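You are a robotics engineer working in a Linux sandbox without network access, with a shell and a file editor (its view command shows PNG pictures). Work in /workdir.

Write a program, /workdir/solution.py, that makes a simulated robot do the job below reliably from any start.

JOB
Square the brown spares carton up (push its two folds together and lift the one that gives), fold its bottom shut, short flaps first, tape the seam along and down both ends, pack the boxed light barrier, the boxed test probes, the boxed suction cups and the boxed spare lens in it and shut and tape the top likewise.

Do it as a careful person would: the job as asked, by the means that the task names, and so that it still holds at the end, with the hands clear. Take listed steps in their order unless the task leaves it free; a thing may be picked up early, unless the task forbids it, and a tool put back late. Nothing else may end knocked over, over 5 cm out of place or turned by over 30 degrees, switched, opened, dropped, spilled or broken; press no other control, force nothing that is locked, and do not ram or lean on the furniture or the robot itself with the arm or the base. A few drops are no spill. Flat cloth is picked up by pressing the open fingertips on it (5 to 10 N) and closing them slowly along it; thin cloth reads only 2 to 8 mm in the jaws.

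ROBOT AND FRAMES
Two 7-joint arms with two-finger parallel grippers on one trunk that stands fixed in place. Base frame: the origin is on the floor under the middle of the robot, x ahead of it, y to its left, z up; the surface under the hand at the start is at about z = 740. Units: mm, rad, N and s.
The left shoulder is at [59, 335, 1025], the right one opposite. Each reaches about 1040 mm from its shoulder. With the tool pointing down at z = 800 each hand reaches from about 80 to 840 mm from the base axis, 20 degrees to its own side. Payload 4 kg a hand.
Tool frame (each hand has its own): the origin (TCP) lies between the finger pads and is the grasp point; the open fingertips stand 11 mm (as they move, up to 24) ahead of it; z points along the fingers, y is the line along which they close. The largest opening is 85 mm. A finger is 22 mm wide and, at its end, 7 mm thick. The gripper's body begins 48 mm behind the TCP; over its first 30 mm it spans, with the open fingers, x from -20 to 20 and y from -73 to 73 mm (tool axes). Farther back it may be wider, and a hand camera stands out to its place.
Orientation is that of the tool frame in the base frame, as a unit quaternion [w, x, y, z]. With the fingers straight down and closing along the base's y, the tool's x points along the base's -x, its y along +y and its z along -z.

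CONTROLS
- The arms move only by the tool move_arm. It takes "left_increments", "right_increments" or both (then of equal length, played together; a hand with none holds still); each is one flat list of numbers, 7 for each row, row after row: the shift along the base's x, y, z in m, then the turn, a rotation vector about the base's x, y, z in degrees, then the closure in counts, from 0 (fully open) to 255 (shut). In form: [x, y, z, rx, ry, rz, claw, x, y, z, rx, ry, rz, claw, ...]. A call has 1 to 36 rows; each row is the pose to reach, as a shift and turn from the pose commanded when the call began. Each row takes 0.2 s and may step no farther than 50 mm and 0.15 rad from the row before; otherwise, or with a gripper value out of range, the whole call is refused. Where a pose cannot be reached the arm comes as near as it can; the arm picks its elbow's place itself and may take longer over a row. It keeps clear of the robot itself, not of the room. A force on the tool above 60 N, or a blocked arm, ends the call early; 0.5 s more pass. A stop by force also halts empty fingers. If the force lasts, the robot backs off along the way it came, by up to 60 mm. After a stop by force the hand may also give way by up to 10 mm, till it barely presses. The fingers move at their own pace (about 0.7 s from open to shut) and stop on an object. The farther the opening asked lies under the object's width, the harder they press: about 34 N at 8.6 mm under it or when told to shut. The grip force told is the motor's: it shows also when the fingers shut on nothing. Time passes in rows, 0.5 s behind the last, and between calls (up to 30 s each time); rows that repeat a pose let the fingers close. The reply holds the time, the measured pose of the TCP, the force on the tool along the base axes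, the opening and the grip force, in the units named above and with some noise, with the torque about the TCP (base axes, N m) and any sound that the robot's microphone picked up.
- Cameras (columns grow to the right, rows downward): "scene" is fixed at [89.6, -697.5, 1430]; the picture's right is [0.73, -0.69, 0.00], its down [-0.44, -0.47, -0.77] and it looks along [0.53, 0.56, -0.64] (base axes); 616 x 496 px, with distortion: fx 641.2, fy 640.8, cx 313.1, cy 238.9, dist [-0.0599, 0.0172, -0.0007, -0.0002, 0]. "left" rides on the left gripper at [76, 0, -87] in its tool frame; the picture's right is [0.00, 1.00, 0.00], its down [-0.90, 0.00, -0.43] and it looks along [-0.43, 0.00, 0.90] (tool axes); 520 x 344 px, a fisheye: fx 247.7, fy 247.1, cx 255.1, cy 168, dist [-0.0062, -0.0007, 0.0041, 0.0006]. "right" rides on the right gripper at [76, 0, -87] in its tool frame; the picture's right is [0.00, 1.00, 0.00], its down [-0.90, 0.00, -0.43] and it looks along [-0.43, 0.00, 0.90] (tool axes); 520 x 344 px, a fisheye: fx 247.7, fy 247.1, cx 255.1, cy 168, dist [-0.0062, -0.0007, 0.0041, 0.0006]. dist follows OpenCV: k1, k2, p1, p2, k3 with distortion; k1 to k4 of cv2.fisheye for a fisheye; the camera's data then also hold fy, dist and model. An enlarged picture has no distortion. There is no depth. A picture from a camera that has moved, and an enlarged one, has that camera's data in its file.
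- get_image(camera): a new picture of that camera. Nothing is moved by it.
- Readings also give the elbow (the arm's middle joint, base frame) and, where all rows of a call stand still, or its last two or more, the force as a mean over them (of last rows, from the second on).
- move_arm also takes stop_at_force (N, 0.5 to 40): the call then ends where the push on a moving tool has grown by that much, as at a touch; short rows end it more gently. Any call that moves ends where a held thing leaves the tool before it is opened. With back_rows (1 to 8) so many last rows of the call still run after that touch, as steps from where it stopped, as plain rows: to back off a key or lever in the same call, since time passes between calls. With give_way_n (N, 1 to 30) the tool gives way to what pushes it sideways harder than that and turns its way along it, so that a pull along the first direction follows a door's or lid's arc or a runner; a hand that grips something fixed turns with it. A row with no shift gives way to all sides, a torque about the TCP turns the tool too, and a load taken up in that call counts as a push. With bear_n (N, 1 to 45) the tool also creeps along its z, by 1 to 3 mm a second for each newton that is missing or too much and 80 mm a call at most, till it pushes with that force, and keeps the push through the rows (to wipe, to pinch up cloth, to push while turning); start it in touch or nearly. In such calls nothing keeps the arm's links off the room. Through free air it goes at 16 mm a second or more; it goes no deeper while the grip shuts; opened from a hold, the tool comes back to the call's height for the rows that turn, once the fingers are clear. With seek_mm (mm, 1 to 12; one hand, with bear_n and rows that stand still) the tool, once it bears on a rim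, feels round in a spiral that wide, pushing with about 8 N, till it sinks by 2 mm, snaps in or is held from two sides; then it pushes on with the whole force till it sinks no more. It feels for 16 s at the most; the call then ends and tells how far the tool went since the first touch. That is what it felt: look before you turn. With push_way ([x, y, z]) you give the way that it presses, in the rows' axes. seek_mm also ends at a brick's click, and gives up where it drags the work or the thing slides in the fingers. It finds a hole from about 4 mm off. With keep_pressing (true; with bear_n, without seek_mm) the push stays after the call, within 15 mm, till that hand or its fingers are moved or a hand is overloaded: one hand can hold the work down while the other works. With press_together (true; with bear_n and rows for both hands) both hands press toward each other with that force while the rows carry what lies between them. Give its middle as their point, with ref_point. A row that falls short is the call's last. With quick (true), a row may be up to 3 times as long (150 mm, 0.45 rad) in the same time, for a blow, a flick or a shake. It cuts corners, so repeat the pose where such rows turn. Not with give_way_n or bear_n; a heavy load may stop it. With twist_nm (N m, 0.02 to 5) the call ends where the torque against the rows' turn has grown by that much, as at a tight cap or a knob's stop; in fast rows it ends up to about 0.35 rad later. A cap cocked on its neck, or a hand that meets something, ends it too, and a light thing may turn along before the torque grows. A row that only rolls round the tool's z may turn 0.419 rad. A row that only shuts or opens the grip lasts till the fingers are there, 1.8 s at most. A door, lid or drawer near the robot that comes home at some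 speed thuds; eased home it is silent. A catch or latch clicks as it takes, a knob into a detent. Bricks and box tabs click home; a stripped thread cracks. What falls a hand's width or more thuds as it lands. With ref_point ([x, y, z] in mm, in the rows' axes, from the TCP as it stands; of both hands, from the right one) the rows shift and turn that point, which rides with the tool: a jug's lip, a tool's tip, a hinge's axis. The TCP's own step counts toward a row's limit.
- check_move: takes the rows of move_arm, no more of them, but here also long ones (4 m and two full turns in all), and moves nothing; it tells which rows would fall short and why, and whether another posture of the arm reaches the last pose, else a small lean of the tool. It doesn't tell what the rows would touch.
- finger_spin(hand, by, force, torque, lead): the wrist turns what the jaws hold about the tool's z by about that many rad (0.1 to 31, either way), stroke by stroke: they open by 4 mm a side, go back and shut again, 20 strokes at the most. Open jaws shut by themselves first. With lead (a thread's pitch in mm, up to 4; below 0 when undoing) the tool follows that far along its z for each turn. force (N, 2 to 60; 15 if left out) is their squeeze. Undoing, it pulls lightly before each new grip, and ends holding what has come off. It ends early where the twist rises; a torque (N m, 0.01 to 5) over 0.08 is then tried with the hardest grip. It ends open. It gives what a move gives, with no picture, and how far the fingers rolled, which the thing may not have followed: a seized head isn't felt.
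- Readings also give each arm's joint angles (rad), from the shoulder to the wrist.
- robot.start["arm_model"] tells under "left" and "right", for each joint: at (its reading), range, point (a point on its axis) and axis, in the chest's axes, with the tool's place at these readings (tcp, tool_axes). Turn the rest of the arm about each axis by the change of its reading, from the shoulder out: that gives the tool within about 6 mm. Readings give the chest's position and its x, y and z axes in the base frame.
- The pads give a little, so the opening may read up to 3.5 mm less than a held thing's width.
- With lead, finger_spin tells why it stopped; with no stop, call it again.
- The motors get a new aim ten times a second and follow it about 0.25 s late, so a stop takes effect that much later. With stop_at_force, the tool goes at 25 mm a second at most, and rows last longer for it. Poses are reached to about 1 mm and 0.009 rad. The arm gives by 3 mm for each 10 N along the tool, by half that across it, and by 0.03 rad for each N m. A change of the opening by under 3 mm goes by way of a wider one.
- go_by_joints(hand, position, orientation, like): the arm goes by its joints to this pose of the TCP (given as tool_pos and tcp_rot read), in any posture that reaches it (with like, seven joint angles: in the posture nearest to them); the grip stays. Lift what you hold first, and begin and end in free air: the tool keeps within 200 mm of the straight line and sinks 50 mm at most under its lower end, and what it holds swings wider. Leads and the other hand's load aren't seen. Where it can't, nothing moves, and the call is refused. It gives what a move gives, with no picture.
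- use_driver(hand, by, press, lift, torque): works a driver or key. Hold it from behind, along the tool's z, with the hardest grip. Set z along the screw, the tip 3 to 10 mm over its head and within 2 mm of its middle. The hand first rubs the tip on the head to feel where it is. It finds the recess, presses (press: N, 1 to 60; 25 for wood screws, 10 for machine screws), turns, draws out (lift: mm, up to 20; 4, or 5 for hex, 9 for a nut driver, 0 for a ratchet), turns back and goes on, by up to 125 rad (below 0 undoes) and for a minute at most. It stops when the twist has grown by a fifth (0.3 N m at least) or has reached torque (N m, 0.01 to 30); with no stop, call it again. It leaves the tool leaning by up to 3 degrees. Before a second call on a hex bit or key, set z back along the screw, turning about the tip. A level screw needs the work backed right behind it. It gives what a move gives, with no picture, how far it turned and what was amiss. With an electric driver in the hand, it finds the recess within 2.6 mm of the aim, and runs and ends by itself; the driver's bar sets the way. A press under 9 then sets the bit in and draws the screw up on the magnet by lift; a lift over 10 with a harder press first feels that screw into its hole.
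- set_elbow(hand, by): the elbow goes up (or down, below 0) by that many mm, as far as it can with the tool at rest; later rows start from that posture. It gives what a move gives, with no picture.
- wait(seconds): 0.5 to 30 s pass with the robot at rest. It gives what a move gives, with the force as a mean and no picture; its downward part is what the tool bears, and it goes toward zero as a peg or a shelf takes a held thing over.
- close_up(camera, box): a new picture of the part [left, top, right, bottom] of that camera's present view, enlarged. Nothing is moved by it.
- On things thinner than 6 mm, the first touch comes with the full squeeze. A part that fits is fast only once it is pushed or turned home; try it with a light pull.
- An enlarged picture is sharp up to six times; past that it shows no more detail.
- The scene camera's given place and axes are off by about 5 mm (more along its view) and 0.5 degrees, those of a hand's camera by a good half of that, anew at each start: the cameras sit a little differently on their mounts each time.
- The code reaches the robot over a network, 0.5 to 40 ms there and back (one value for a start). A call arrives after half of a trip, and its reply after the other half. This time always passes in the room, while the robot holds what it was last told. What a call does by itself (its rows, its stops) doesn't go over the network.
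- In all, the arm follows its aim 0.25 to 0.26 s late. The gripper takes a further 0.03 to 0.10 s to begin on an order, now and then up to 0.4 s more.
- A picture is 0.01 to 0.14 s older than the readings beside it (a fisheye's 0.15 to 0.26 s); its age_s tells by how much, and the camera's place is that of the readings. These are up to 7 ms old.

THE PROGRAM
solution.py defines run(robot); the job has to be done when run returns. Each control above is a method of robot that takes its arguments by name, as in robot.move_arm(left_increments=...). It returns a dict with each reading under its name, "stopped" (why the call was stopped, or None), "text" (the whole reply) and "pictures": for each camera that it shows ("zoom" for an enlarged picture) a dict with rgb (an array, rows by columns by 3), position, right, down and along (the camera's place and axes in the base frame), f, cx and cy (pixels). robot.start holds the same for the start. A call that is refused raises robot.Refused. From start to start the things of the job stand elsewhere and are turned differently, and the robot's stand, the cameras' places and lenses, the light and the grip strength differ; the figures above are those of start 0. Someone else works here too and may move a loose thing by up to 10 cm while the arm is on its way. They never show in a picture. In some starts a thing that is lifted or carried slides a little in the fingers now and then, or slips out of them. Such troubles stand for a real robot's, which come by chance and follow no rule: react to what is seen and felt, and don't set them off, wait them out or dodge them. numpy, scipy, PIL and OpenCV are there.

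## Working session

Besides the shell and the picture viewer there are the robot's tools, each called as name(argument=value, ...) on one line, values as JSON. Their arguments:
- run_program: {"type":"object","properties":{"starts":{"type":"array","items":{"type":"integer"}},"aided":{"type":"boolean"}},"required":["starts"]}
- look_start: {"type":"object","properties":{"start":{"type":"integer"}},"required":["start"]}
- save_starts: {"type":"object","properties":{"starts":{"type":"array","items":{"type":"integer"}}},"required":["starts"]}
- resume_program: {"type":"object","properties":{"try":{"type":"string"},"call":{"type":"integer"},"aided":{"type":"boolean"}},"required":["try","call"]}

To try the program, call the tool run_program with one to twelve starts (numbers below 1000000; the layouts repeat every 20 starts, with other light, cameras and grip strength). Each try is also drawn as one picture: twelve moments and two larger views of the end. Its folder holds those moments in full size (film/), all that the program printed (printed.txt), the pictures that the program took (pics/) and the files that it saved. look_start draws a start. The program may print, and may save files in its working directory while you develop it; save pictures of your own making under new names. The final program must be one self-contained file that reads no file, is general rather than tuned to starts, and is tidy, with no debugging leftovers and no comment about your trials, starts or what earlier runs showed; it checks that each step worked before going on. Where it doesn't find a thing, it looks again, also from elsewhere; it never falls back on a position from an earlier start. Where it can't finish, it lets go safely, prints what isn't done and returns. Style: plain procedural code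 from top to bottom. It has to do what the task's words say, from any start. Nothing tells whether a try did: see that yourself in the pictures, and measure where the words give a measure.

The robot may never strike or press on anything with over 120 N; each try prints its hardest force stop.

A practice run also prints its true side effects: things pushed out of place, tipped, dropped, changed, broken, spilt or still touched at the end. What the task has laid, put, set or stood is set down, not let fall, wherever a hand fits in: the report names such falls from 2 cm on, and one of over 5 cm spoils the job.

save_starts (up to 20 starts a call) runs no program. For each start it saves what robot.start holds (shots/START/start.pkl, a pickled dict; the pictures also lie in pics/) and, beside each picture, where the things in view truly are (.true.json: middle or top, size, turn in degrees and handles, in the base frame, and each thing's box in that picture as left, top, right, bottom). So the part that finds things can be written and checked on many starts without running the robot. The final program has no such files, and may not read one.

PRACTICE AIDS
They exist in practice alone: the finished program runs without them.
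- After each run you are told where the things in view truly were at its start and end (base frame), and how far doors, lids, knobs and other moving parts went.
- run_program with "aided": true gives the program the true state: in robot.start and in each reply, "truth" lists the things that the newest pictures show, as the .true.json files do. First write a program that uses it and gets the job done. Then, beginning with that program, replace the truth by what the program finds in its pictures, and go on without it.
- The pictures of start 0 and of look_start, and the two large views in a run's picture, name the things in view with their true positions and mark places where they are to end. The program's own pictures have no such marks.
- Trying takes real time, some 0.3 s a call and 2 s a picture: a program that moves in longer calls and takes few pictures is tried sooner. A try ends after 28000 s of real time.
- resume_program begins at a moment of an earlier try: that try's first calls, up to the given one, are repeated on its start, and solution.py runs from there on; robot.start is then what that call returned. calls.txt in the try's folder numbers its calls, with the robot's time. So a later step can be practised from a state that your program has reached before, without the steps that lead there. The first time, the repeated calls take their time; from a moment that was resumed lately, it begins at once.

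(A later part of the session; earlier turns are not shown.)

```bash
cd /workdir; sed -n 1,420p prog/c_steps.py
```

```text
# ---------------------------------------------------------------- the bench and the plan

bench = SimpleNamespace()

UPSIDE_DOWN, UPRIGHT, ON_SIDE = 121.5, 54.0, 73.0


def new_box(name, colour, size, along, lean, offset):
    """A box, its place along the carton's seam and how it is held."""
    box = SimpleNamespace(name="boxed " + name, colour=colour, size=size, form=(), pose=BASE,
                          along=along, lean=lean, offset=offset, fallen=False)
    box.shape = lambda: [block(*box.size)]
    return box


def footprint(thing):
    return filled([placed(thing.pose, part) for part in thing.shape(*thing.form)])


def list_things():
    bench.boxes = [new_box("light barrier", "blue", (90, 46, 32), -47, 25, 14),
                   new_box("test probes", "yellow", (70, 42, 26), 42, 0, -12),
                   new_box("suction cups", "green", (80, 40, 34), -47, 25, 14),
                   new_box("spare lens", "white", (66, 48, 40), 42, 0, -12)]
    bench.gun = SimpleNamespace(name="tape gun", colour="red", shape=tape_gun, form=(), pose=BASE, fallen=False)
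    bench.carton = SimpleNamespace(name="carton", colour="brown", shape=flat_carton, form=(), pose=BASE, fallen=False)


def find_things():
    views = [view_of(hand, rig.reply["pictures"][hand]) for hand in HANDS]
    move(**{hand: at(z=1130 - spot(rig.aim[hand])[2]) @ rig.aim[hand] for hand in HANDS})
    views += survey(HANDS)
    free = grown(grown(np.max([from_above(view, ["table"], TABLE)[0] for view in views], axis=0) > 0.5, -2), 2)
    _, labels, stats, _ = cv2.connectedComponentsWithStats(free)
    free = labels == 1 + stats[1:, cv2.CC_STAT_AREA].argmax()
    bench.region = filled([map_points(free)])
    for thing in (bench.gun, bench.carton, *bench.boxes):
        seek(views, thing)
        dev_fit(thing, SimpleNamespace(pose=thing.pose, form=(), quality=9), None)  #dev
    calibrate("right", bench.gun)
    movable = filled([placed(bench.gun.pose, part) for part in GUN_OUTLINE])
    for thing in (bench.carton, *bench.boxes):
        movable |= footprint(thing)
    bench.free = grown(grown(free | (grown(movable, 6) & bench.region), 2), -2)
    calibrate("left", min(bench.boxes, key=lambda box: apart(box.pose, at(430, 150, TABLE))))
    park("left")
    look_at_flat()
    plan_places()


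def look_at_flat():
    """Finds the flat carton, its frame turned so that the printed wall, over the fold that gives, is on the right."""
    carton = bench.carton
    set_opening("right", 85)
    view = locate("right", carton, lambda pose: eye(spot(pose), 380 + 140 * abs(sin(heading(pose))), X))
    left, right = [share_of(view, "print", block(60, 110, 10, y=y), carton.pose) for y in (70, -70)]
    log('   print', round(left, 3), round(right, 3))  #dev
    carton.pose = carton.pose @ turn(Z, 180 * (left > right))


def plan_places():
    """Chooses where the carton is turned flat, squared up, tipped and taped, clear of the gun and of what stands behind."""
    gun_side = spot(bench.gun.pose)[1] + 69
    square_y, work_y = max(gun_side + 295, -190), max(gun_side + 200, -190)
    taken = map_points(bench.free == 0)
    behind = taken[(taken[:, 0] > 560) & (taken[:, 1] > square_y - 240) & (taken[:, 1] < square_y + 100)]
    bench.depth = behind[:, 0].min()
    bench.turning = at(min(bench.depth - 225, 470), max(gun_side + 225, square_y - 70), TABLE)
    bench.squaring = at(min(bench.depth - 140, 470), square_y - 70, TABLE)
    bench.tipping = at(482, work_y, TABLE)
    bench.taping = at(450, work_y, TABLE) @ turn(Z, 10)
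    log('   plan', bench.depth, *[spot(p)[:2] for p in (bench.turning, bench.squaring, bench.taping)])  #dev


def slides():
    """The poses through which the flat carton is slid to the place where it is squared up."""
    yaw = heading(bench.carton.pose)
    if abs(yaw) < 25:
        return [bench.carton.pose, bench.squaring]
    return [bench.carton.pose, *[bench.turning @ turn(Z, angle) for angle in sweep(yaw, 0, 45)], bench.squaring]


def work_area():
    """The map of where the carton and the hands come down to the height of the boxes."""
    poses = slides()
    outlines = [np.r_[placed(blend(first, second, share), block(280, 380, 0))]
                for first, second in zip(poses[1:], poses[2:]) for share in (0, 0.25, 0.5, 0.75)]
    outlines += [np.r_[placed(poses[0], block(236, 332, 0)), placed(poses[1], block(280, 380, 0))],
                 placed(bench.squaring, block(280, 440, 0, y=20)), placed(bench.squaring, block(60, 330, 0, y=165)),
                 placed(bench.tipping, block(290, 340, 0)), placed(bench.taping, block(290, 346, 0))]
    return filled(outlines)


# ---------------------------------------------------------------- the boxes

HAND_OUTLINE = np.array([(97, 0, -82), (97, 0, -115), (-53, 0, -82), (-53, 0, -122), (0, 73, -60), (0, -73, -60),
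                         (77, 48, -140), (77, -48, -140), (-40, 0, -160)])


def box_grasp(box):
    """The left tool's pose in a box's frame; the camera is toward the frame's -x."""
    return at(box.offset, 0, box.size[2] + 3) @ aimed((-sin(box.lean), 0, -cos(box.lean)), -X)


def handier_end(box, pose):
    """Of a box's two like frames, the one from which the left hand takes it more easily."""
    def trouble(pose):
        tool = pose @ box_grasp(box)
        outline = placed(tool, HAND_OUTLINE)
        in_carton = (np.abs(placed(np.linalg.inv(bench.carton.pose), outline))[:, :2] < (88, 118)).all(axis=1).any()
        effort = max(strain("left", at(z=lift) @ tool) for lift in (0, 50))
        return (2 * effort + 3 * (effort > 1) + 2 * (outline[:, 0].max() > bench.depth + 30)
                + 5 * (in_carton and bench.carton.shape is not flat_carton))
    return min((pose, pose @ turn(Z, 180)), key=trouble)


def find_fallen(box):
    """Finds where a box has landed, and on which of its faces."""
    long, middle, short = sorted(box.size, reverse=True)
    box.size = long, middle, short
    seek(survey(["left"]), box)
    go_to_look(left=eye(spot(box.pose) + 40 * Z, 260, -Y))
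    view = snapshot("left")
    seek([view], box)
    fits = {size: max((fit(view, box.colour, lambda: [block(*size)], box.pose @ turn(Z, yaw)) for yaw in (0, 45, 90, 135)),
                      key=lambda found: found.score)
            for size in ((long, middle, short), (long, short, middle), (middle, short, long))}
    log('   fallen', {size: (round(found.score), round(found.quality, 2)) for size, found in fits.items()})  #dev
    box.size = max(fits, key=lambda size: fits[size].score)
    box.pose, box.fallen = fits[box.size].pose, False


def take_box(box):
    """Picks a box up with the left hand."""
    for _ in range(4):
        set_opening("left", 85)
        if box.fallen:
            find_fallen(box)
        locate("left", box, lambda pose: at(z=95) @ handier_end(box, pose) @ box_grasp(box))
        grasp = min((pose @ box_grasp(box) for pose in (box.pose, box.pose @ turn(Z, 180))),
                    key=lambda tool: np.linalg.norm(rotation_between(rig.aim["left"], tool)))
        box.pose = grasp @ np.linalg.inv(box_grasp(box))
        set_opening("left", box.size[1] + 18)
        move(at(z=32) @ grasp, step=25)
        move(grasp, step=5, touch=6)
        if apart(rig.aim["left"], grasp) < 7:
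            grip("left", box.size[1] - 10)
            state('gripped')  #dev
            if abs(opening("left") - box.size[1] + 1) < 4:
                hold("left", box)
                move(at(z=50) @ grasp, step=17)
                state('lifted')  #dev
                return
        box.fallen = True
        release("left", box.size[1] + 18)
        move(at(z=95) @ grasp, step=25)
    raise Failure(f"the {box.name} can't be picked up")


def free_place(box, avoided):
    """The nearest place on the table with room for a box and the fingers round it."""
    taken = (bench.free == 0) | (avoided > 0)
    for other in bench.boxes:
        if other is not box:
            taken |= footprint(other) > 0
    room = cv2.distanceTransform(np.uint8(~taken), cv2.DIST_L2, 5)[~taken] * CELL
    points = map_points(~taken)
    cost = np.linalg.norm(points - spot(box.pose)[:2], axis=1) + 30 * np.maximum(box.size[0] / 2 + 22 - room, 0)
    for index in cost.argsort():
        for yaw in (0, 20, -20, 40, -40):
            place = at(*points[index], TABLE) @ turn(Z, heading(box.pose) + yaw)
            if all(strain("left", at(z=lift) @ place @ box_grasp(box)) < 0.97 for lift in (0, 50)):
                log('   room', room[index], points[index], yaw)  #dev
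                return place
    raise Failure(f"there is no room for the {box.name}")


def put_box_down(box, place):
    goal = place @ box_grasp(box)
    if spot(rig.aim["left"])[2] > 900:
        fly(within_reach("left", at(z=90) @ goal))
    move([within_reach("left", at(z=max(spot(goal)[2] + 90 - spot(pose)[2], 0)) @ pose)
          for pose in (rig.aim["left"], goal)] + [at(z=28) @ goal], step=35)
    move(at(z=-6) @ goal, step=5, touch=4)
    box.pose = place
    release("left", box.size[1] + 9)
    move([at(z=40) @ goal, within_reach("left", at(z=95) @ goal)], step=[15, 45])
    state('put down')  #dev


def clear_work_area():
    area = work_area()
    for box in bench.boxes * 3:
        if box.fallen:
            find_fallen(box)
        if (grown(footprint(box), 1) & area).any():
            park("right")
            with suppress(Slipped):
                take_box(box)
                put_box_down(box, free_place(box, area))
    dev_map(area)  #dev


# ---------------------------------------------------------------- squaring the carton up

def slide(start, goal):
    """Presses on the flat carton with both hands and slides it from one pose to another."""
    between = at(*spot(start)) @ turn(Z, -wrapped(heading(goal) - heading(start)) / 2)
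    pads = {"left": at(0, 95, 7) @ aimed((0, -sin(30), -cos(30)), -Y) @ at(11, 0, -20),
            "right": at(0, -95, 10) @ aimed(-Z, X) @ at(z=-20)}
    for hand in HANDS:
        set_opening(hand, 50)
    above = {hand: at(z=25) @ between @ pad for hand, pad in pads.items()}
    if all(apart(rig.aim[hand], above[hand]) < 100 for hand in HANDS):
        move(**above, step=30)
    else:
        fly(**above)
    paths = {}
    for hand, pad in pads.items():
        path = [blend(start, goal, share) @ np.linalg.inv(start) @ between @ pad for share in sweep(0, 1, 0.1)]
        paths[hand] = path + [at(z=27) @ path[-1]]
    move(**paths, step=[7] + [22] * 10 + [9])


def bring_carton():
    for _ in range(4):
        clear_work_area()
        if spot(rig.aim["left"])[1] < 200:
            park("left")
        planned = bench.carton.pose
        look_at_flat()
        if apart(bench.carton.pose, bench.squaring) < 12 and abs(heading(bench.carton.pose)) < 4:
            return
        if apart(bench.carton.pose, planned) < 10:
            poses = slides()
            for start, goal in zip(poses, poses[1:]):
                slide(start, goal)
            bench.carton.pose = bench.squaring
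    raise Failure("the flat carton does not slide")


def left_on_fold(angle, squeeze):
    """The left fingers' sides against the left fold, leaning away as the carton rises to an angle."""
    lean = np.clip(0.68 * (angle - 45), 5, 34)
    return (at(0, 100 - squeeze + min(angle / 30, 3), 2 + 11 * sin(lean)) @ turn(X, -lean)
            @ at(0, 11, 20) @ aimed(-Z, Y))


def rising_fold(angle, radius=140.0):
    return np.array([0, -100 - radius * cos(angle), 3 + radius * sin(angle)])


def right_on_fold(angle, squeeze):
    """The right fingers' sides against the rising fold; toward the end one finger comes over the roof."""
    depth = np.interp(angle, [0, 45], [7, 10])
    tip = rising_fold(angle) + (-27.5, squeeze - min(angle / 20, 3), -depth)
    return (at(*tip) @ turn(Z, np.interp(angle, [70, 95], [0, 45]))
            @ turn(X, -np.interp(angle, [25, 45], [8, 0]))
            @ turn(Y, -np.interp(angle, [45, 70], [0, 24])) @ aimed(-Z, -Y) @ at(11, -27.5, -20))


def open_carton(flat, squeeze):
    """Pushes the folds together, lifts the right one and bends the carton past square so that it stays."""
    def both_on_folds(stages):
        move([left_on_fold(*stage) for stage in stages], [right_on_fold(*stage) for stage in stages], floor)

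    floor = flat @ at(0, 70, 0)
    left, right = left_on_fold(2.4, -15), right_on_fold(2.4, -15)
    for hand in HANDS:
        set_opening(hand, 47)
    fly(floor @ at(z=130) @ left, floor @ at(z=130) @ right)
    move([at(z=15) @ left, left], [at(z=15) @ right, right], floor, step=[45, 8])

    stages = [(2.4, reach) for reach in (*np.linspace(-8, squeeze, 7), squeeze, squeeze, squeeze)]
    angles = np.r_[sweep(2.4, 6, 0.9)[1:], sweep(6, 12, 1.5)[1:], sweep(12, 45, 3)[1:]]
    stages += zip(angles, np.interp(angles, [6, 12, 25, 45], [squeeze, 14, 5, 1.5]))
    both_on_folds(stages)
    state('45')  #dev
    loosen(*HANDS)
    if (force("left") - force("right")) @ flat[:3, 1] / 2 > 13:
        both_on_folds([(angle, -3) for angle in (25, 12, 2.4)] + [(2.4, -15)])
        return False
    both_on_folds([(angle, np.interp(angle, [45, 92], [1.5, 0])) for angle in sweep(45, 95, 3)[1:]])
    state('95')  #dev

    left, right = left_on_fold(95, 0), right_on_fold(95, 0)
    stages = [(95, 5), (95, 11), (95, 17)] + [(95, 19)] * 3
    stages += [(angle, np.interp(angle, [110, 134], [19, 14])) for angle in sweep(95, 134, 4.5)]
    stages += [(angle, np.interp(angle, [80, 100, 134], [5, 10, 14])) for angle in sweep(134, 80, 6)]
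    path = [at(*(rising_fold(angle) - rising_fold(95) - depth * Z)) @ right for angle, depth in stages]
    path += [at(0, -15, 15) @ path[-1], at(0, -90, 150) @ path[-1]]
    away = [left] * 4 + [at(0, 25, 20) @ left] + [at(0, 25 + 25 * k, 20 + 34 * k) @ left for k in range(1, 6)]
    loosen(*HANDS)
    move(away, path, floor)
    return True


def square_up():
    carton = bench.carton
    for squeeze in (27, 29, 29):
        bring_carton()
        if open_carton(carton.pose, squeeze):
            break
    else:
        raise Failure("the carton does not open")
    carton.pose, carton.shape, carton.form = carton.pose @ at(0, 54, 0), lying_carton, (77,)
    set_opening("left", 85)
    locate("left", carton, lambda pose: pose @ eye((0, 0, 70), 390, Y, (0, -sin(30), -cos(30))))
    if not 55 < carton.form[0] < 110:
        raise Failure("the carton does not stay open")
    lying = carton.pose @ at(z=3 + 70 * sin(carton.form[0]))
    tipped, standing = [place @ at(z=UPSIDE_DOWN) for place in (bench.tipping, bench.taping)]
    reach_for_ends(lying)
    carry(lying, tipped, (12, 0, 12), tip=90)
    carry(tipped, standing, (0, 0, 10), skew=6)
    leave_ends(standing)
    carton.pose = bench.taping


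# ---------------------------------------------------------------- turning the carton over

def on_end_walls(poses, tilt, gap, skew=0.0):
    """Both hands' paths with the fingertips a gap away from the short walls.

    tilt turns the hands about the seam's direction; skew turns each with its wall about the vertical.
    """
    return [[pose @ turn(Y, tilt) @ at(0, side * (103 + gap), 0) @ turn(Z, skew)
             @ aimed((0, -side, -1), side * Y) @ at(11, 0, -20) for pose in poses] for side in (1, -1)]


def reach_for_ends(carton):
    """Brings the hands to both ends of the carton, with the elbows where the wrists can tip it."""
    fly(*[path[0] for path in on_end_walls([at(z=1030 - spot(carton)[2]) @ carton], 0, 50)])
    for hand, swing in zip(HANDS, (-18, -3)):
        travel(hand, rig.aim[hand], swing)
        set_opening(hand, 41)
    move(*on_end_walls([at(z=35) @ carton], 0, 35))


def leave_ends(carton):
    move(*on_end_walls([at(z=50) @ carton, at(z=1050 - spot(carton)[2]) @ carton], 0, 45))


def carry(carton, goal, grasp, tip=0, skew=0.0):
    """Takes the carton between the hands and sets it down elsewhere, tipped away from the robot.

    carton and goal are upright frames in its middle before and after; grasp is the point
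    between the hands, in the first of them.
    """
    def hands(poses, gap, skew=0.0):
        return on_end_walls([pose @ at(*grasp) for pose in poses], -tip / 2, gap, skew)

    def check_squeeze():
        if (force("left") - force("right")) @ carton[:3, 1] / 2 < 5:
            raise Failure("the carton is not between the hands")

    for hand in HANDS:
        set_opening(hand, 41)
    move(*[near + shut for near, shut in zip(hands([carton], 22), hands([carton], -10))], step=[45, 5])
    state('squeezed')  #dev
    check_squeeze()
    height = 900 if tip else spot(carton)[2] + 10
    lifted, over = [at(z=height - spot(pose)[2]) @ pose for pose in (carton, goal)]
    path = [lifted] + [blend(lifted, over, share) @ turn(Y, tip * share) for share in sweep(0, 1, 1 / 12 if tip else 0.2)[1:]]
    steps = [20] + [45] * (len(path) - 1) + [20, 5]
    path += [at(z=lift) @ goal @ turn(Y, tip) for lift in (8, -2)]
    loosen(*HANDS)
    move(*hands(path, -10, skew), step=steps)
    state('down')  #dev
    check_squeeze()
    loosen(*HANDS)
    move(*hands(path[-1:], 22, skew), step=6)


def look_down_on_carton(height):
    """Finds the standing carton, whose top is at a height over the table, with the right hand's camera."""
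    carton = bench.carton
    carton.shape, carton.form = standing_carton(height), (90,)
    set_opening("right", 85)
    return locate("right", carton, lambda pose: pose @ eye(height * Z, 235, X))


def turn_over():
    carton = bench.carton
    look_down_on_carton(UPSIDE_DOWN + LID)
    upside_down, on_side, upright = [bench.tipping @ at(z=middle) for middle in (UPSIDE_DOWN, ON_SIDE, UPRIGHT)]
    reach_for_ends(carton.pose @ at(z=UPSIDE_DOWN))
    carry(carton.pose @ at(z=UPSIDE_DOWN), upside_down, (0, 0, 0))
    carry(upside_down, on_side, (-20, 0, 0), tip=90)
    leave_ends(on_side)
    reach_for_ends(on_side)
    carry(on_side, upright, (-26, 0, 15), tip=90)
    carry(upright, bench.taping @ at(z=UPRIGHT), (0, 0, 26))
    leave_ends(bench.taping @ at(z=UPRIGHT))
    carton.pose = bench.taping


# ---------------------------------------------------------------- packing

def look_into_carton():
    carton = bench.carton
    carton.shape, carton.form = standing_carton(UPRIGHT + 121), (90,)
    set_opening("left", 85)
    return locate("left", carton, lambda pose: pose @ eye((UPRIGHT + 121) * Z, 280, -Y, (0, -0.05, -1)))


def place_in_carton(box):
    """The boxes go into two stacks on the seam."""
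    below = bench.boxes[:bench.boxes.index(box)]
    floor = 7.5 + sum(other.size[2] for other in below if other.along == box.along)
    return bench.carton.pose @ at(0, box.along, floor) @ turn(Z, 90)


def lower_into_carton(box):
    """Sets the held box down in the carton; if it would stand out over the rim, it is lifted out again."""
    place = place_in_carton(box)
    goal, floor = place @ box_grasp(box), spot(place)[2] - TABLE
    inward = at(*bench.carton.pose[:3, 1] * (16 if box.lean else 0))
```

```bash
cd /workdir; sed -n 420,911p prog/c_steps.py
```

```text
    inward = at(*bench.carton.pose[:3, 1] * (16 if box.lean else 0))
    entry = at(z=UPRIGHT + 145 - floor) @ inward @ goal
    fly(entry)
    state('entry')  #dev
    move([at(z=30) @ inward @ goal, at(z=14) @ goal, at(z=-floor) @ goal], step=5, touch=4)
    short = spot(rig.aim["left"])[2] - spot(goal)[2]
    log('   short', round(short, 1))  #dev
    state('set')  #dev
    if floor + short + box.size[2] < UPRIGHT + 44:
        release("left", box.size[1] + 9)
    move([at(z=25) @ rig.aim["left"], at(z=15) @ entry], step=[8, 20])


def pack_box(box):
    for _ in range(5):
        with suppress(Slipped):
            take_box(box)
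            lower_into_carton(box)
            if rig.held:
                put_box_down(box, box.pose)
        view = look_into_carton()
        log('   share', share_of(view, box.colour, block(*box.size), place_in_carton(box)), share_of(view, box.colour, block(130, 190, 40), bench.carton.pose))  #dev
        state('packed')  #dev
        if share_of(view, box.colour, block(130, 190, 40), bench.carton.pose) > 0.05:
            return
        box.fallen = True
    raise Failure(f"the {box.name} does not go in")


def pack():
    park("right")
    look_into_carton()
    for box in bench.boxes:
        pack_box(box)
    park("left")


# ---------------------------------------------------------------- folding the flaps

LID = 53.5


def short_flap(side, angle):
    """A frame on a short flap's hinge: z along the flap, y toward the robot's left while it stands."""
    return at(0, side * 100, 46.5) @ turn(X, side * angle)


def long_flap(side, angle):
    """A frame on the hinge of the far (side 1) or near (side -1) long flap: z along the flap."""
    return at(side * 70, 0, 50.5) @ turn(Y, -side * angle)


def from_left(tilt):
    return aimed((0, -sin(tilt), -cos(tilt)), Y)


def left_on_short(angle, gap=0.0):
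    edge = 11 * np.clip((angle + 5) / 20, 0, 1)
    radius = min(53, 40 / max(sin(angle), 0.1))
    return at(*placed(short_flap(1, angle), (-12, 3 + gap, radius))) @ from_left(70) @ at(-edge, 0, -19)


def right_on_short(angle, gap=0.0):
    """The open right hand astride the right short flap, its outer finger on the flap."""
    return at(*placed(short_flap(-1, angle), (-12, -3 - gap, 53))) @ aimed(-Z, X) @ at(0, -42.5, -11)


def left_pinching(angle, gap=0.0):
    return long_flap(1, angle) @ at(1.5, 92, 54) @ aimed((0, -1, -0.15), -Z) @ at(z=-gap)


def right_on_long(angle, gap=0.0):
    radius = np.interp(angle, [0, 100], [60, 42])
    return (at(*placed(long_flap(-1, angle), (-3 - gap, -25, radius))) @ aimed(-Z, X)
            @ at(-11 * np.clip((90 - angle) / 20, -1, 1), 0, -11))


def left_on_long(angle, gap=0.0):
    """The half-open left hand with its far finger on the far flap; it ends astride the seam."""
    radius = np.interp(angle, [20, 97], [58, 42])
    return at(*placed(long_flap(1, angle), (3 + gap, 75, radius)) - 28 * X) @ from_left(55) @ at(-11, 0, -20)


def fold_short_flaps(carton):
    """Folds both short flaps and leaves the right hand holding them down."""
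    set_opening("left", 60)
    set_opening("right", 85)
    left, right = left_on_short(0, 25), right_on_short(0, 20)
    fly(carton @ at(0, 30, 110) @ left, carton @ at(z=70) @ right)
    stages = [(angle, min(angle, 49)) for angle in sweep(0, 95, 7)]
    stages += [(95, angle) for angle in sweep(49, 97, 7)[1:]]
    move([left] + [left_on_short(angle) for angle, _ in stages],
         [right] + [right_on_short(angle) for _, angle in stages], carton, step=[30] + [9] * len(stages))
    state('shorts')  #dev
    expect(l=85, r=85)  #dev
    set_opening("left", 64)
    move([at(0, 10, 25) @ left_on_short(95), at(0, 70, 45) @ left_on_short(95)], frame=carton, step=[10, 30])


def fold_long_flaps(carton):
    """Folds the long flaps over the held short ones, and leaves the left hand holding them down."""
    set_opening("left", 50)
    move([left_pinching(0, 70), left_pinching(0, 30), left_pinching(0)], frame=carton, step=[45, 30, 10])
    grip("left", 0)
    state('pinched')  #dev
    move([left_pinching(angle) for angle in sweep(0, 52, 6)[1:]], frame=carton)
    state('52')  #dev
    expect(b=45)  #dev

    near = right_on_long(0, 20)
    path = [np.linalg.inv(carton) @ at(z=95) @ rig.aim["right"], at(z=40) @ near, near]
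    path += [right_on_long(angle) for angle in sweep(0, 100, 6)]
    move(right=path, frame=carton, step=[25, 45, 45] + [8] * (len(path) - 3))
    state('near')  #dev

    move([left_pinching(angle) for angle in (46, 40, 34)], frame=carton)
    grip("left", 28)
    move(left_pinching(32, 60), frame=carton, step=12)
    set_opening("left", 55)
    path = [at(z=50) @ left_pinching(32, 60), at(z=30) @ left_on_long(20, 20), left_on_long(20, 20)]
    path += [left_on_long(angle) for angle in sweep(20, 97, 6)] + [at(z=-7) @ left_on_long(97)]
    move(path, frame=carton, step=[45] * 3 + [8] * (len(path) - 3))
    state('shut')  #dev
    move(right=[at(z=30) @ right_on_long(100), at(0, -60, 170) @ right_on_long(100)], frame=carton, step=[10, 45])
    state('held')  #dev
    expect(b=80, f=80)  #dev


def check_long_flaps(middle):
    carton = bench.carton
    carton.shape, carton.form = standing_carton(middle + LID), (90,)
    fly(right=carton.pose @ eye((0, -30, middle + LID), 260, X))
    if not refit(snapshot("right"), carton):
        raise Failure("the long flaps are not down")


def shut(middle):
    """Folds the flaps of the upper end, with the carton's middle at a height over the table."""
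    carton = bench.carton
    dev.end = 'b' if middle > 100 else 't'  #dev
    look_down_on_carton(middle + 121)
    fold_short_flaps(carton.pose @ at(z=middle))
    carton.shape, carton.form = half_shut_carton(middle), ()
    move(carton.pose @ eye((0, 0, middle + 10), 380, Y, (0, -1, -1)))
    if not refit(snapshot("left"), carton):
        raise Failure("the short flaps are not down")
    fold_long_flaps(carton.pose @ at(z=middle))
    check_long_flaps(middle)


# ---------------------------------------------------------------- taping

# The gun's frame: x from the handle to the roller, y to the blade's side, z up as it lies.
ROLLER = np.array([141.5, -50.5, 29])
GUN_GRASP = at(-55, -17, 31) @ aimed((sin(42), 0, -cos(42)), -X)
GUN_TAPE = [(x, y, 29) for x, y in ((141, -50), (120, -48), (100, -46), (80, -44), (35, -44), (10, -38))]
GUN_OUTLINE = [block(140, 26, 0, -85, -17), block(112, 112, 0, 35, 10), block(80, 80, 0, 115, -25)]


def look_at_gun():
    set_opening("right", 85)
    locate("right", bench.gun, lambda pose: eye(placed(pose, (-35, 0, 50)), 240, unit((1, -6, 0))))


def gun_near(pose, distance, degrees):
    return apart(bench.gun.pose, pose) < distance and abs(wrapped(heading(bench.gun.pose) - heading(pose))) < degrees


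def handy_place(pose):
    """The nearest free place for the gun at which the right arm can take it without folding up."""
    hand = [block(70, 40, 0, -175, -17), block(50, 130, 0, -95, -17)]
    changes = sorted(np.mgrid[0:150:10, 0:-50:-10, 0:35:5].reshape(3, -1).T, key=lambda change: abs(change) @ (1, 1, 3))
    for x, y, yaw in changes:
        place = at(x, y) @ pose @ at(35, 10) @ turn(Z, yaw) @ at(-35, -10)
        if (np.linalg.norm(from_shoulder("right", place @ GUN_GRASP)) > 272
                and bench.free[filled([placed(place, part) for part in GUN_OUTLINE + hand]) > 0].all()):
            log('   handy', x, y, yaw)  #dev
            return place
    raise Failure("there is no room to take the tape gun")


def grip_gun(grasp):
    """Comes down on the gun's handle and shuts the fingers; returns whether they hold it."""
    tool = bench.gun.pose @ grasp
    set_opening("right", 52)
    fly(right=at(z=65) @ tool)
    move(right=tool, step=5, touch=8)
    if apart(rig.aim["right"], tool) < 7:
        grip("right", 0)
        if 17 < opening("right") < 27:
            hold("right", bench.gun)
            bench.gun.grasp = grasp
            return True
    leave_gun()
    return False


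def leave_gun():
    release("right", 52)
    move(right=[at(z=40) @ rig.aim["right"], at(z=90) @ rig.aim["right"]], step=[15, 25])


def set_gun_down(place):
    tool = place @ bench.gun.grasp
    travel("right", within_reach("right", at(z=250) @ tool))
    move(right=at(z=35) @ tool, step=30)
    move(right=at(z=-8) @ tool, step=5, touch=5)
    bench.gun.pose = place
    leave_gun()
    state('gun down'); joints()  #dev


def lift_gun():
    move(right=[at(z=40) @ rig.aim["right"], within_reach("right", at(z=250) @ rig.aim["right"])], step=[10, 45])
    state('gun up'); joints()  #dev


def shift_gun(goal):
    """Takes the gun's handle from above and slides the gun to a pose, or carries it there if that is far."""
    start = bench.gun.pose
    grasp = min((at(-45, -17, 31) @ aimed(-Z, camera) for camera in (X, -X)),
                key=lambda grasp: max(strain("right", pose @ grasp) for pose in (start, goal)))
    if not grip_gun(grasp):
        return
    if gun_near(goal, 160, 40):
        move(right=[at(z=1) @ pose @ grasp for pose in (start, goal)], step=12, swing=0.05)
        bench.gun.pose = goal
        leave_gun()
    else:
        lift_gun()
        set_gun_down(goal)
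    state('shifted')  #dev


def take_gun():
    handy = handy_place(bench.gun.home)
    for _ in range(6):
        with suppress(Slipped):
            if np.linalg.norm(from_shoulder("right", bench.gun.pose @ GUN_GRASP)) < 260 or not gun_near(handy, 40, 15):
                shift_gun(handy)
            elif grip_gun(GUN_GRASP):
                lift_gun()
                return
        look_at_gun()
    raise Failure("the tape gun can't be picked up")


def return_gun():
    """Leaves the gun where it lay."""
    gun = bench.gun
    for _ in range(5):
        with suppress(Slipped):
            if "right" in rig.held:
                set_gun_down(gun.pose)
            look_at_gun()
            if gun_near(gun.home, 20, 10):
                return
            shift_gun(gun.home)
    raise Failure("the tape gun can't be put back")


def rolling(along, height, lean, facing=0.0, push=0.0):
    """The tool's pose with the roller's axle at a place in the seam's plane.

    lean is the handle's angle and facing that of the carton's face, both from the vertical toward
    the right. The hand goes as much farther as the gun gives when it pushes on that face.
    """
    give = push * np.array([0.45 * cos(facing - lean), -1.35 * sin(facing - lean), 0])
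    return at(0, along, height) @ turn(X, lean) @ rotated(np.c_[-Z, -Y, -X]) @ at(*give - ROLLER) @ bench.gun.grasp


def on_top(along, lean, push=8):
    return rolling(along, LID + 12, lean, 0, push)


def on_wall(side, height, lean, push=6):
    return rolling(side * 115, height, lean, -side * 90, push)


def round_edge(side, slope, lean, push=5):
    return rolling(side * (99 + 16 * sin(slope)), LID - 4 + 16 * cos(slope), lean, -side * slope, push)


def roll(carton, poses, **options):
    """Moves the gun while the left hand holds the carton."""
    loosen("left")
    move(np.linalg.inv(carton) @ rig.aim["left"] @ at(z=1), poses, carton, **options)


def check_gun(carton):
    """Holds the gun up before the left camera and finds how far it has tipped in the fingers."""
    move(right=rolling(-190, 105, 42), frame=carton)
    view = snapshot("left")

    def match(grasp):
        gun = measured("right") @ np.linalg.inv(grasp)
        return tape_contrast(view, placed(gun, GUN_TAPE), gun[:3, 2]).mean()

    grasp = max((GUN_GRASP @ turn(Y, angle) for angle in sweep(-20, 20, 0.5)), key=match)
    log('   gun tipped %.1f match %.2f' % (np.degrees(rotation_between(grasp, GUN_GRASP))[1], match(grasp))); dev_gun()  #dev
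    if match(grasp) > 0.25:
        bench.gun.grasp = grasp


def tape_runs():
    """Whether the tape was heard to unwind since the last question, and has not torn since."""
    sounds, rig.sounds = [sound for sound in rig.sounds if sound in ("rip", "snap")], []
    dev.heard = 0  #dev
    return sounds[-1:] == ["rip"]


def start_tape(carton, weight):
    """Sticks the tape on the right wall and rolls up it and over the edge to the middle of the seam.

    Returns the carton's frame as it was felt on the way, or None if the tape did not hold.
    """
    roll(carton, [rolling(-135, -10, 42)] + [on_wall(-1, -5, 42)] * 3, step=[45, 5, 5, 5])
    carton = press("right", carton[:3, 1], 7, 0.8, weight) @ carton
    tape_runs()
    roll(carton, on_wall(-1, 32, 42), step=5)
    state('start')  #dev
    if not tape_runs():
        return None
    path = [round_edge(-1, slope, slope * 0.6 - 12) for slope in sweep(90, 0, 7.5)]
    roll(carton, path + [on_top(-78, -12)] * 3, step=6)
    state('corner')  #dev
    carton = press("right", -Z, 8, 0.5, weight) @ carton
    tape_runs()
    roll(carton, on_top(15, -10), step=9)
    state('middle')  #dev
    return carton if tape_runs() else None


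def steadying(lift):
    """The left hand behind the gun, reaching over the carton from its far side."""
    return at(40, -15, LID + lift) @ turn(Z, -40) @ from_left(55) @ at(-11, 0, -20)


def change_hold(carton, felt):
    """The left hand lets the gun pass and takes hold behind it, with its elbow out of the right arm's way."""
    set_elbow("right", 1418)
    joints('middle')  #dev
    first = np.linalg.inv(carton) @ rig.aim["left"]
    loosen("left")
    move([at(z=33) @ first, at(40, 70, 53) @ first, at(110, 145) @ steadying(60)], frame=carton, step=[8, 30, 45])
    set_opening("left", 56)
    travel("left", rig.aim["left"], 55)
    move(right=on_top(80, -30), frame=felt, step=9)
    state('alone')  #dev
    move([steadying(25), steadying(0), at(y=8) @ steadying(-21)], frame=carton, step=[45, 7, 7])
    set_elbow("right", 1500)
    state('steady'); joints()  #dev


def tape_last_wall(carton, weight):
    """Rolls over the last edge and down the left wall, and tears the tape off there."""
    path = [round_edge(1, slope, -30 - slope / 4) for slope in sweep(0, 90, 10)]
    roll(carton, path + [on_wall(1, 35, -53)] * 3, step=5)
    state('edge')  #dev
    for height in (12, -4, -10):
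        carton = press("right", -carton[:3, 1], 6, 0.9, weight) @ carton
        roll(carton, [on_wall(1, height, -53)] * 2, step=5)
        state('last wall')  #dev
    roll(carton, [rolling(150, -5, -50), rolling(175, 50, -25), rolling(175, 140, -20)], step=[9, 20, 20])
    state('torn'); joints()  #dev


def run_tape(carton):
    """Runs one strip up the right end, along the seam and down the left end, while the left hand holds the flaps."""
    travel_twisted("right", carton @ rolling(-190, 105, 42), 9)
    joints('twisted')  #dev
    move(at(z=-13) @ left_on_long(97), frame=carton)
    for _ in range(4):
        check_gun(carton)
        weight = force("right")
        felt = start_tape(carton, weight)
        if felt is not None:
            break
        move(right=at(*-25 * carton[:3, 1] + 25 * Z) @ rig.aim["right"], step=10)
    else:
        raise Failure("the tape does not stick")
    log('   felt', spot(felt) - spot(carton), weight)  #dev
    change_hold(carton, felt)
    tape_last_wall(felt, weight)
    loosen("left")
    move([steadying(25), at(110, 245) @ steadying(200)], frame=carton, step=[8, 45])
    state('free', 'scene')  #dev
    move(right=rolling(-190, 130, 40), frame=carton)
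    set_elbow("right", 1500)
    joints('over')  #dev


def is_taped(middle):
    """Looks at the carton from above and from both ends: the strip has to show all along the seam and down each end."""
    views = [look_down_on_carton(middle + LID)]
    carton = bench.carton.pose @ at(z=middle)
    on_ends = []
    for hand in ("right", "left"):
        side = side_of(hand)
        set_opening(hand, 85)
        go_to_look(**{hand: carton @ eye((0, side * 103, 30), 240, side * Y, (0, -side, -1))})
        views.append(snapshot(hand))
        end = placed(carton, [(0, side * 103, LID - depth) for depth in (14, 24, 34)])
        on_ends.append(tape_contrast(views[-1], end, carton[:3, 0]))
        log('   tape', hand, (tape_contrast(views[-1], placed(carton, [(0, side * 103, LID - depth) for depth in range(10, 90, 5)]), carton[:3, 0]) * 100).round().astype(int))  #dev
        park(hand)
    seam = placed(carton, [(0, along, LID) for along in range(-80, 90, 16)])
    on_seam = np.max([tape_contrast(view, seam, carton[:3, 0]) for view in views], axis=0)
    log('   tape top', (on_seam * 100).round().astype(int))  #dev
    return min(on_seam.min(), np.min(on_ends)) > 0.12


def holds_flaps(middle):
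    return apart(rig.aim["left"], bench.carton.pose @ at(z=middle) @ left_on_long(97)) < 25


def tape(middle):
    """Tapes the upper seam, whose flaps the left hand holds; a strip that falls short gets another one over it."""
    park("right")
    look_at_gun()
    bench.gun.home = bench.gun.pose
    for _ in range(4):
        carton = bench.carton.pose @ at(z=middle)
        if not holds_flaps(middle):
            set_opening("left", 55)
            fly(carton @ at(z=40) @ left_on_long(97))
            move(at(z=-7) @ left_on_long(97), frame=carton, step=8)
        take_gun()
        try:
            run_tape(carton)
        except Failure as trouble:
            log('   TROUBLE', trouble); state('trouble', 'scene')  #dev
            back_off("right")
            if not holds_flaps(middle):
                back_off("left")
                park("left")
            with suppress(Slipped):
                move(right=within_reach("right", at(z=TABLE + middle + 330 - spot(rig.aim["right"])[2]) @ rig.aim["right"]))
        if holds_flaps(middle):
            return_gun()
            check_long_flaps(middle)
        else:
            return_gun()
            park(*HANDS)
            if is_taped(middle):
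                return
            log('   NOT TAPED')  #dev
        look_at_gun()
    raise Failure("the tape does not go on")


# ---------------------------------------------------------------- the job

def let_go():
    """Puts down what the hands hold and takes them out of the way, as far as that can be done."""
    with suppress(Failure, rig.robot.Refused):
        if (force("left") - force("right"))[1] > 16:
            move(*[at(z=-110) @ rig.aim[hand] for hand in HANDS], step=5, touch=5)
        back_off(*HANDS)
    with suppress(Failure, rig.robot.Refused):
        if "left" in rig.held:
            put_box_down(rig.held["left"], rig.held["left"].pose)
        park("left")
    with suppress(Failure, rig.robot.Refused):
        if "right" in rig.held:
            move(right=within_reach("right", at(z=max(1150 - spot(rig.aim["right"])[2], 0)) @ rig.aim["right"]))
            return_gun()
        park("right")


def run(robot):
    connect(robot)
    list_things()
    steps = [("find the things", find_things),
             ("square the carton up", square_up),
             ("fold the bottom shut", lambda: shut(UPSIDE_DOWN)),
             ("tape the bottom", lambda: tape(UPSIDE_DOWN)),
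             ("turn the carton over", turn_over),
             ("pack the boxes", pack),
             ("fold the top shut", lambda: shut(UPRIGHT)),
             ("tape the top", lambda: tape(UPRIGHT))]
    for index, (name, step) in enumerate(steps):
        try:
            log('STEP', name)  #dev
            step()
        except (Failure, robot.Refused) as trouble:
            state('FAILED', 'scene'); joints(str(trouble)[:200])  #dev
            let_go()
            print(f"Stopped: {trouble}. Not done: {', '.join(name for name, _ in steps[index:])}.")
            return
    park(*HANDS)
    print("The carton is packed, shut and taped.")
```

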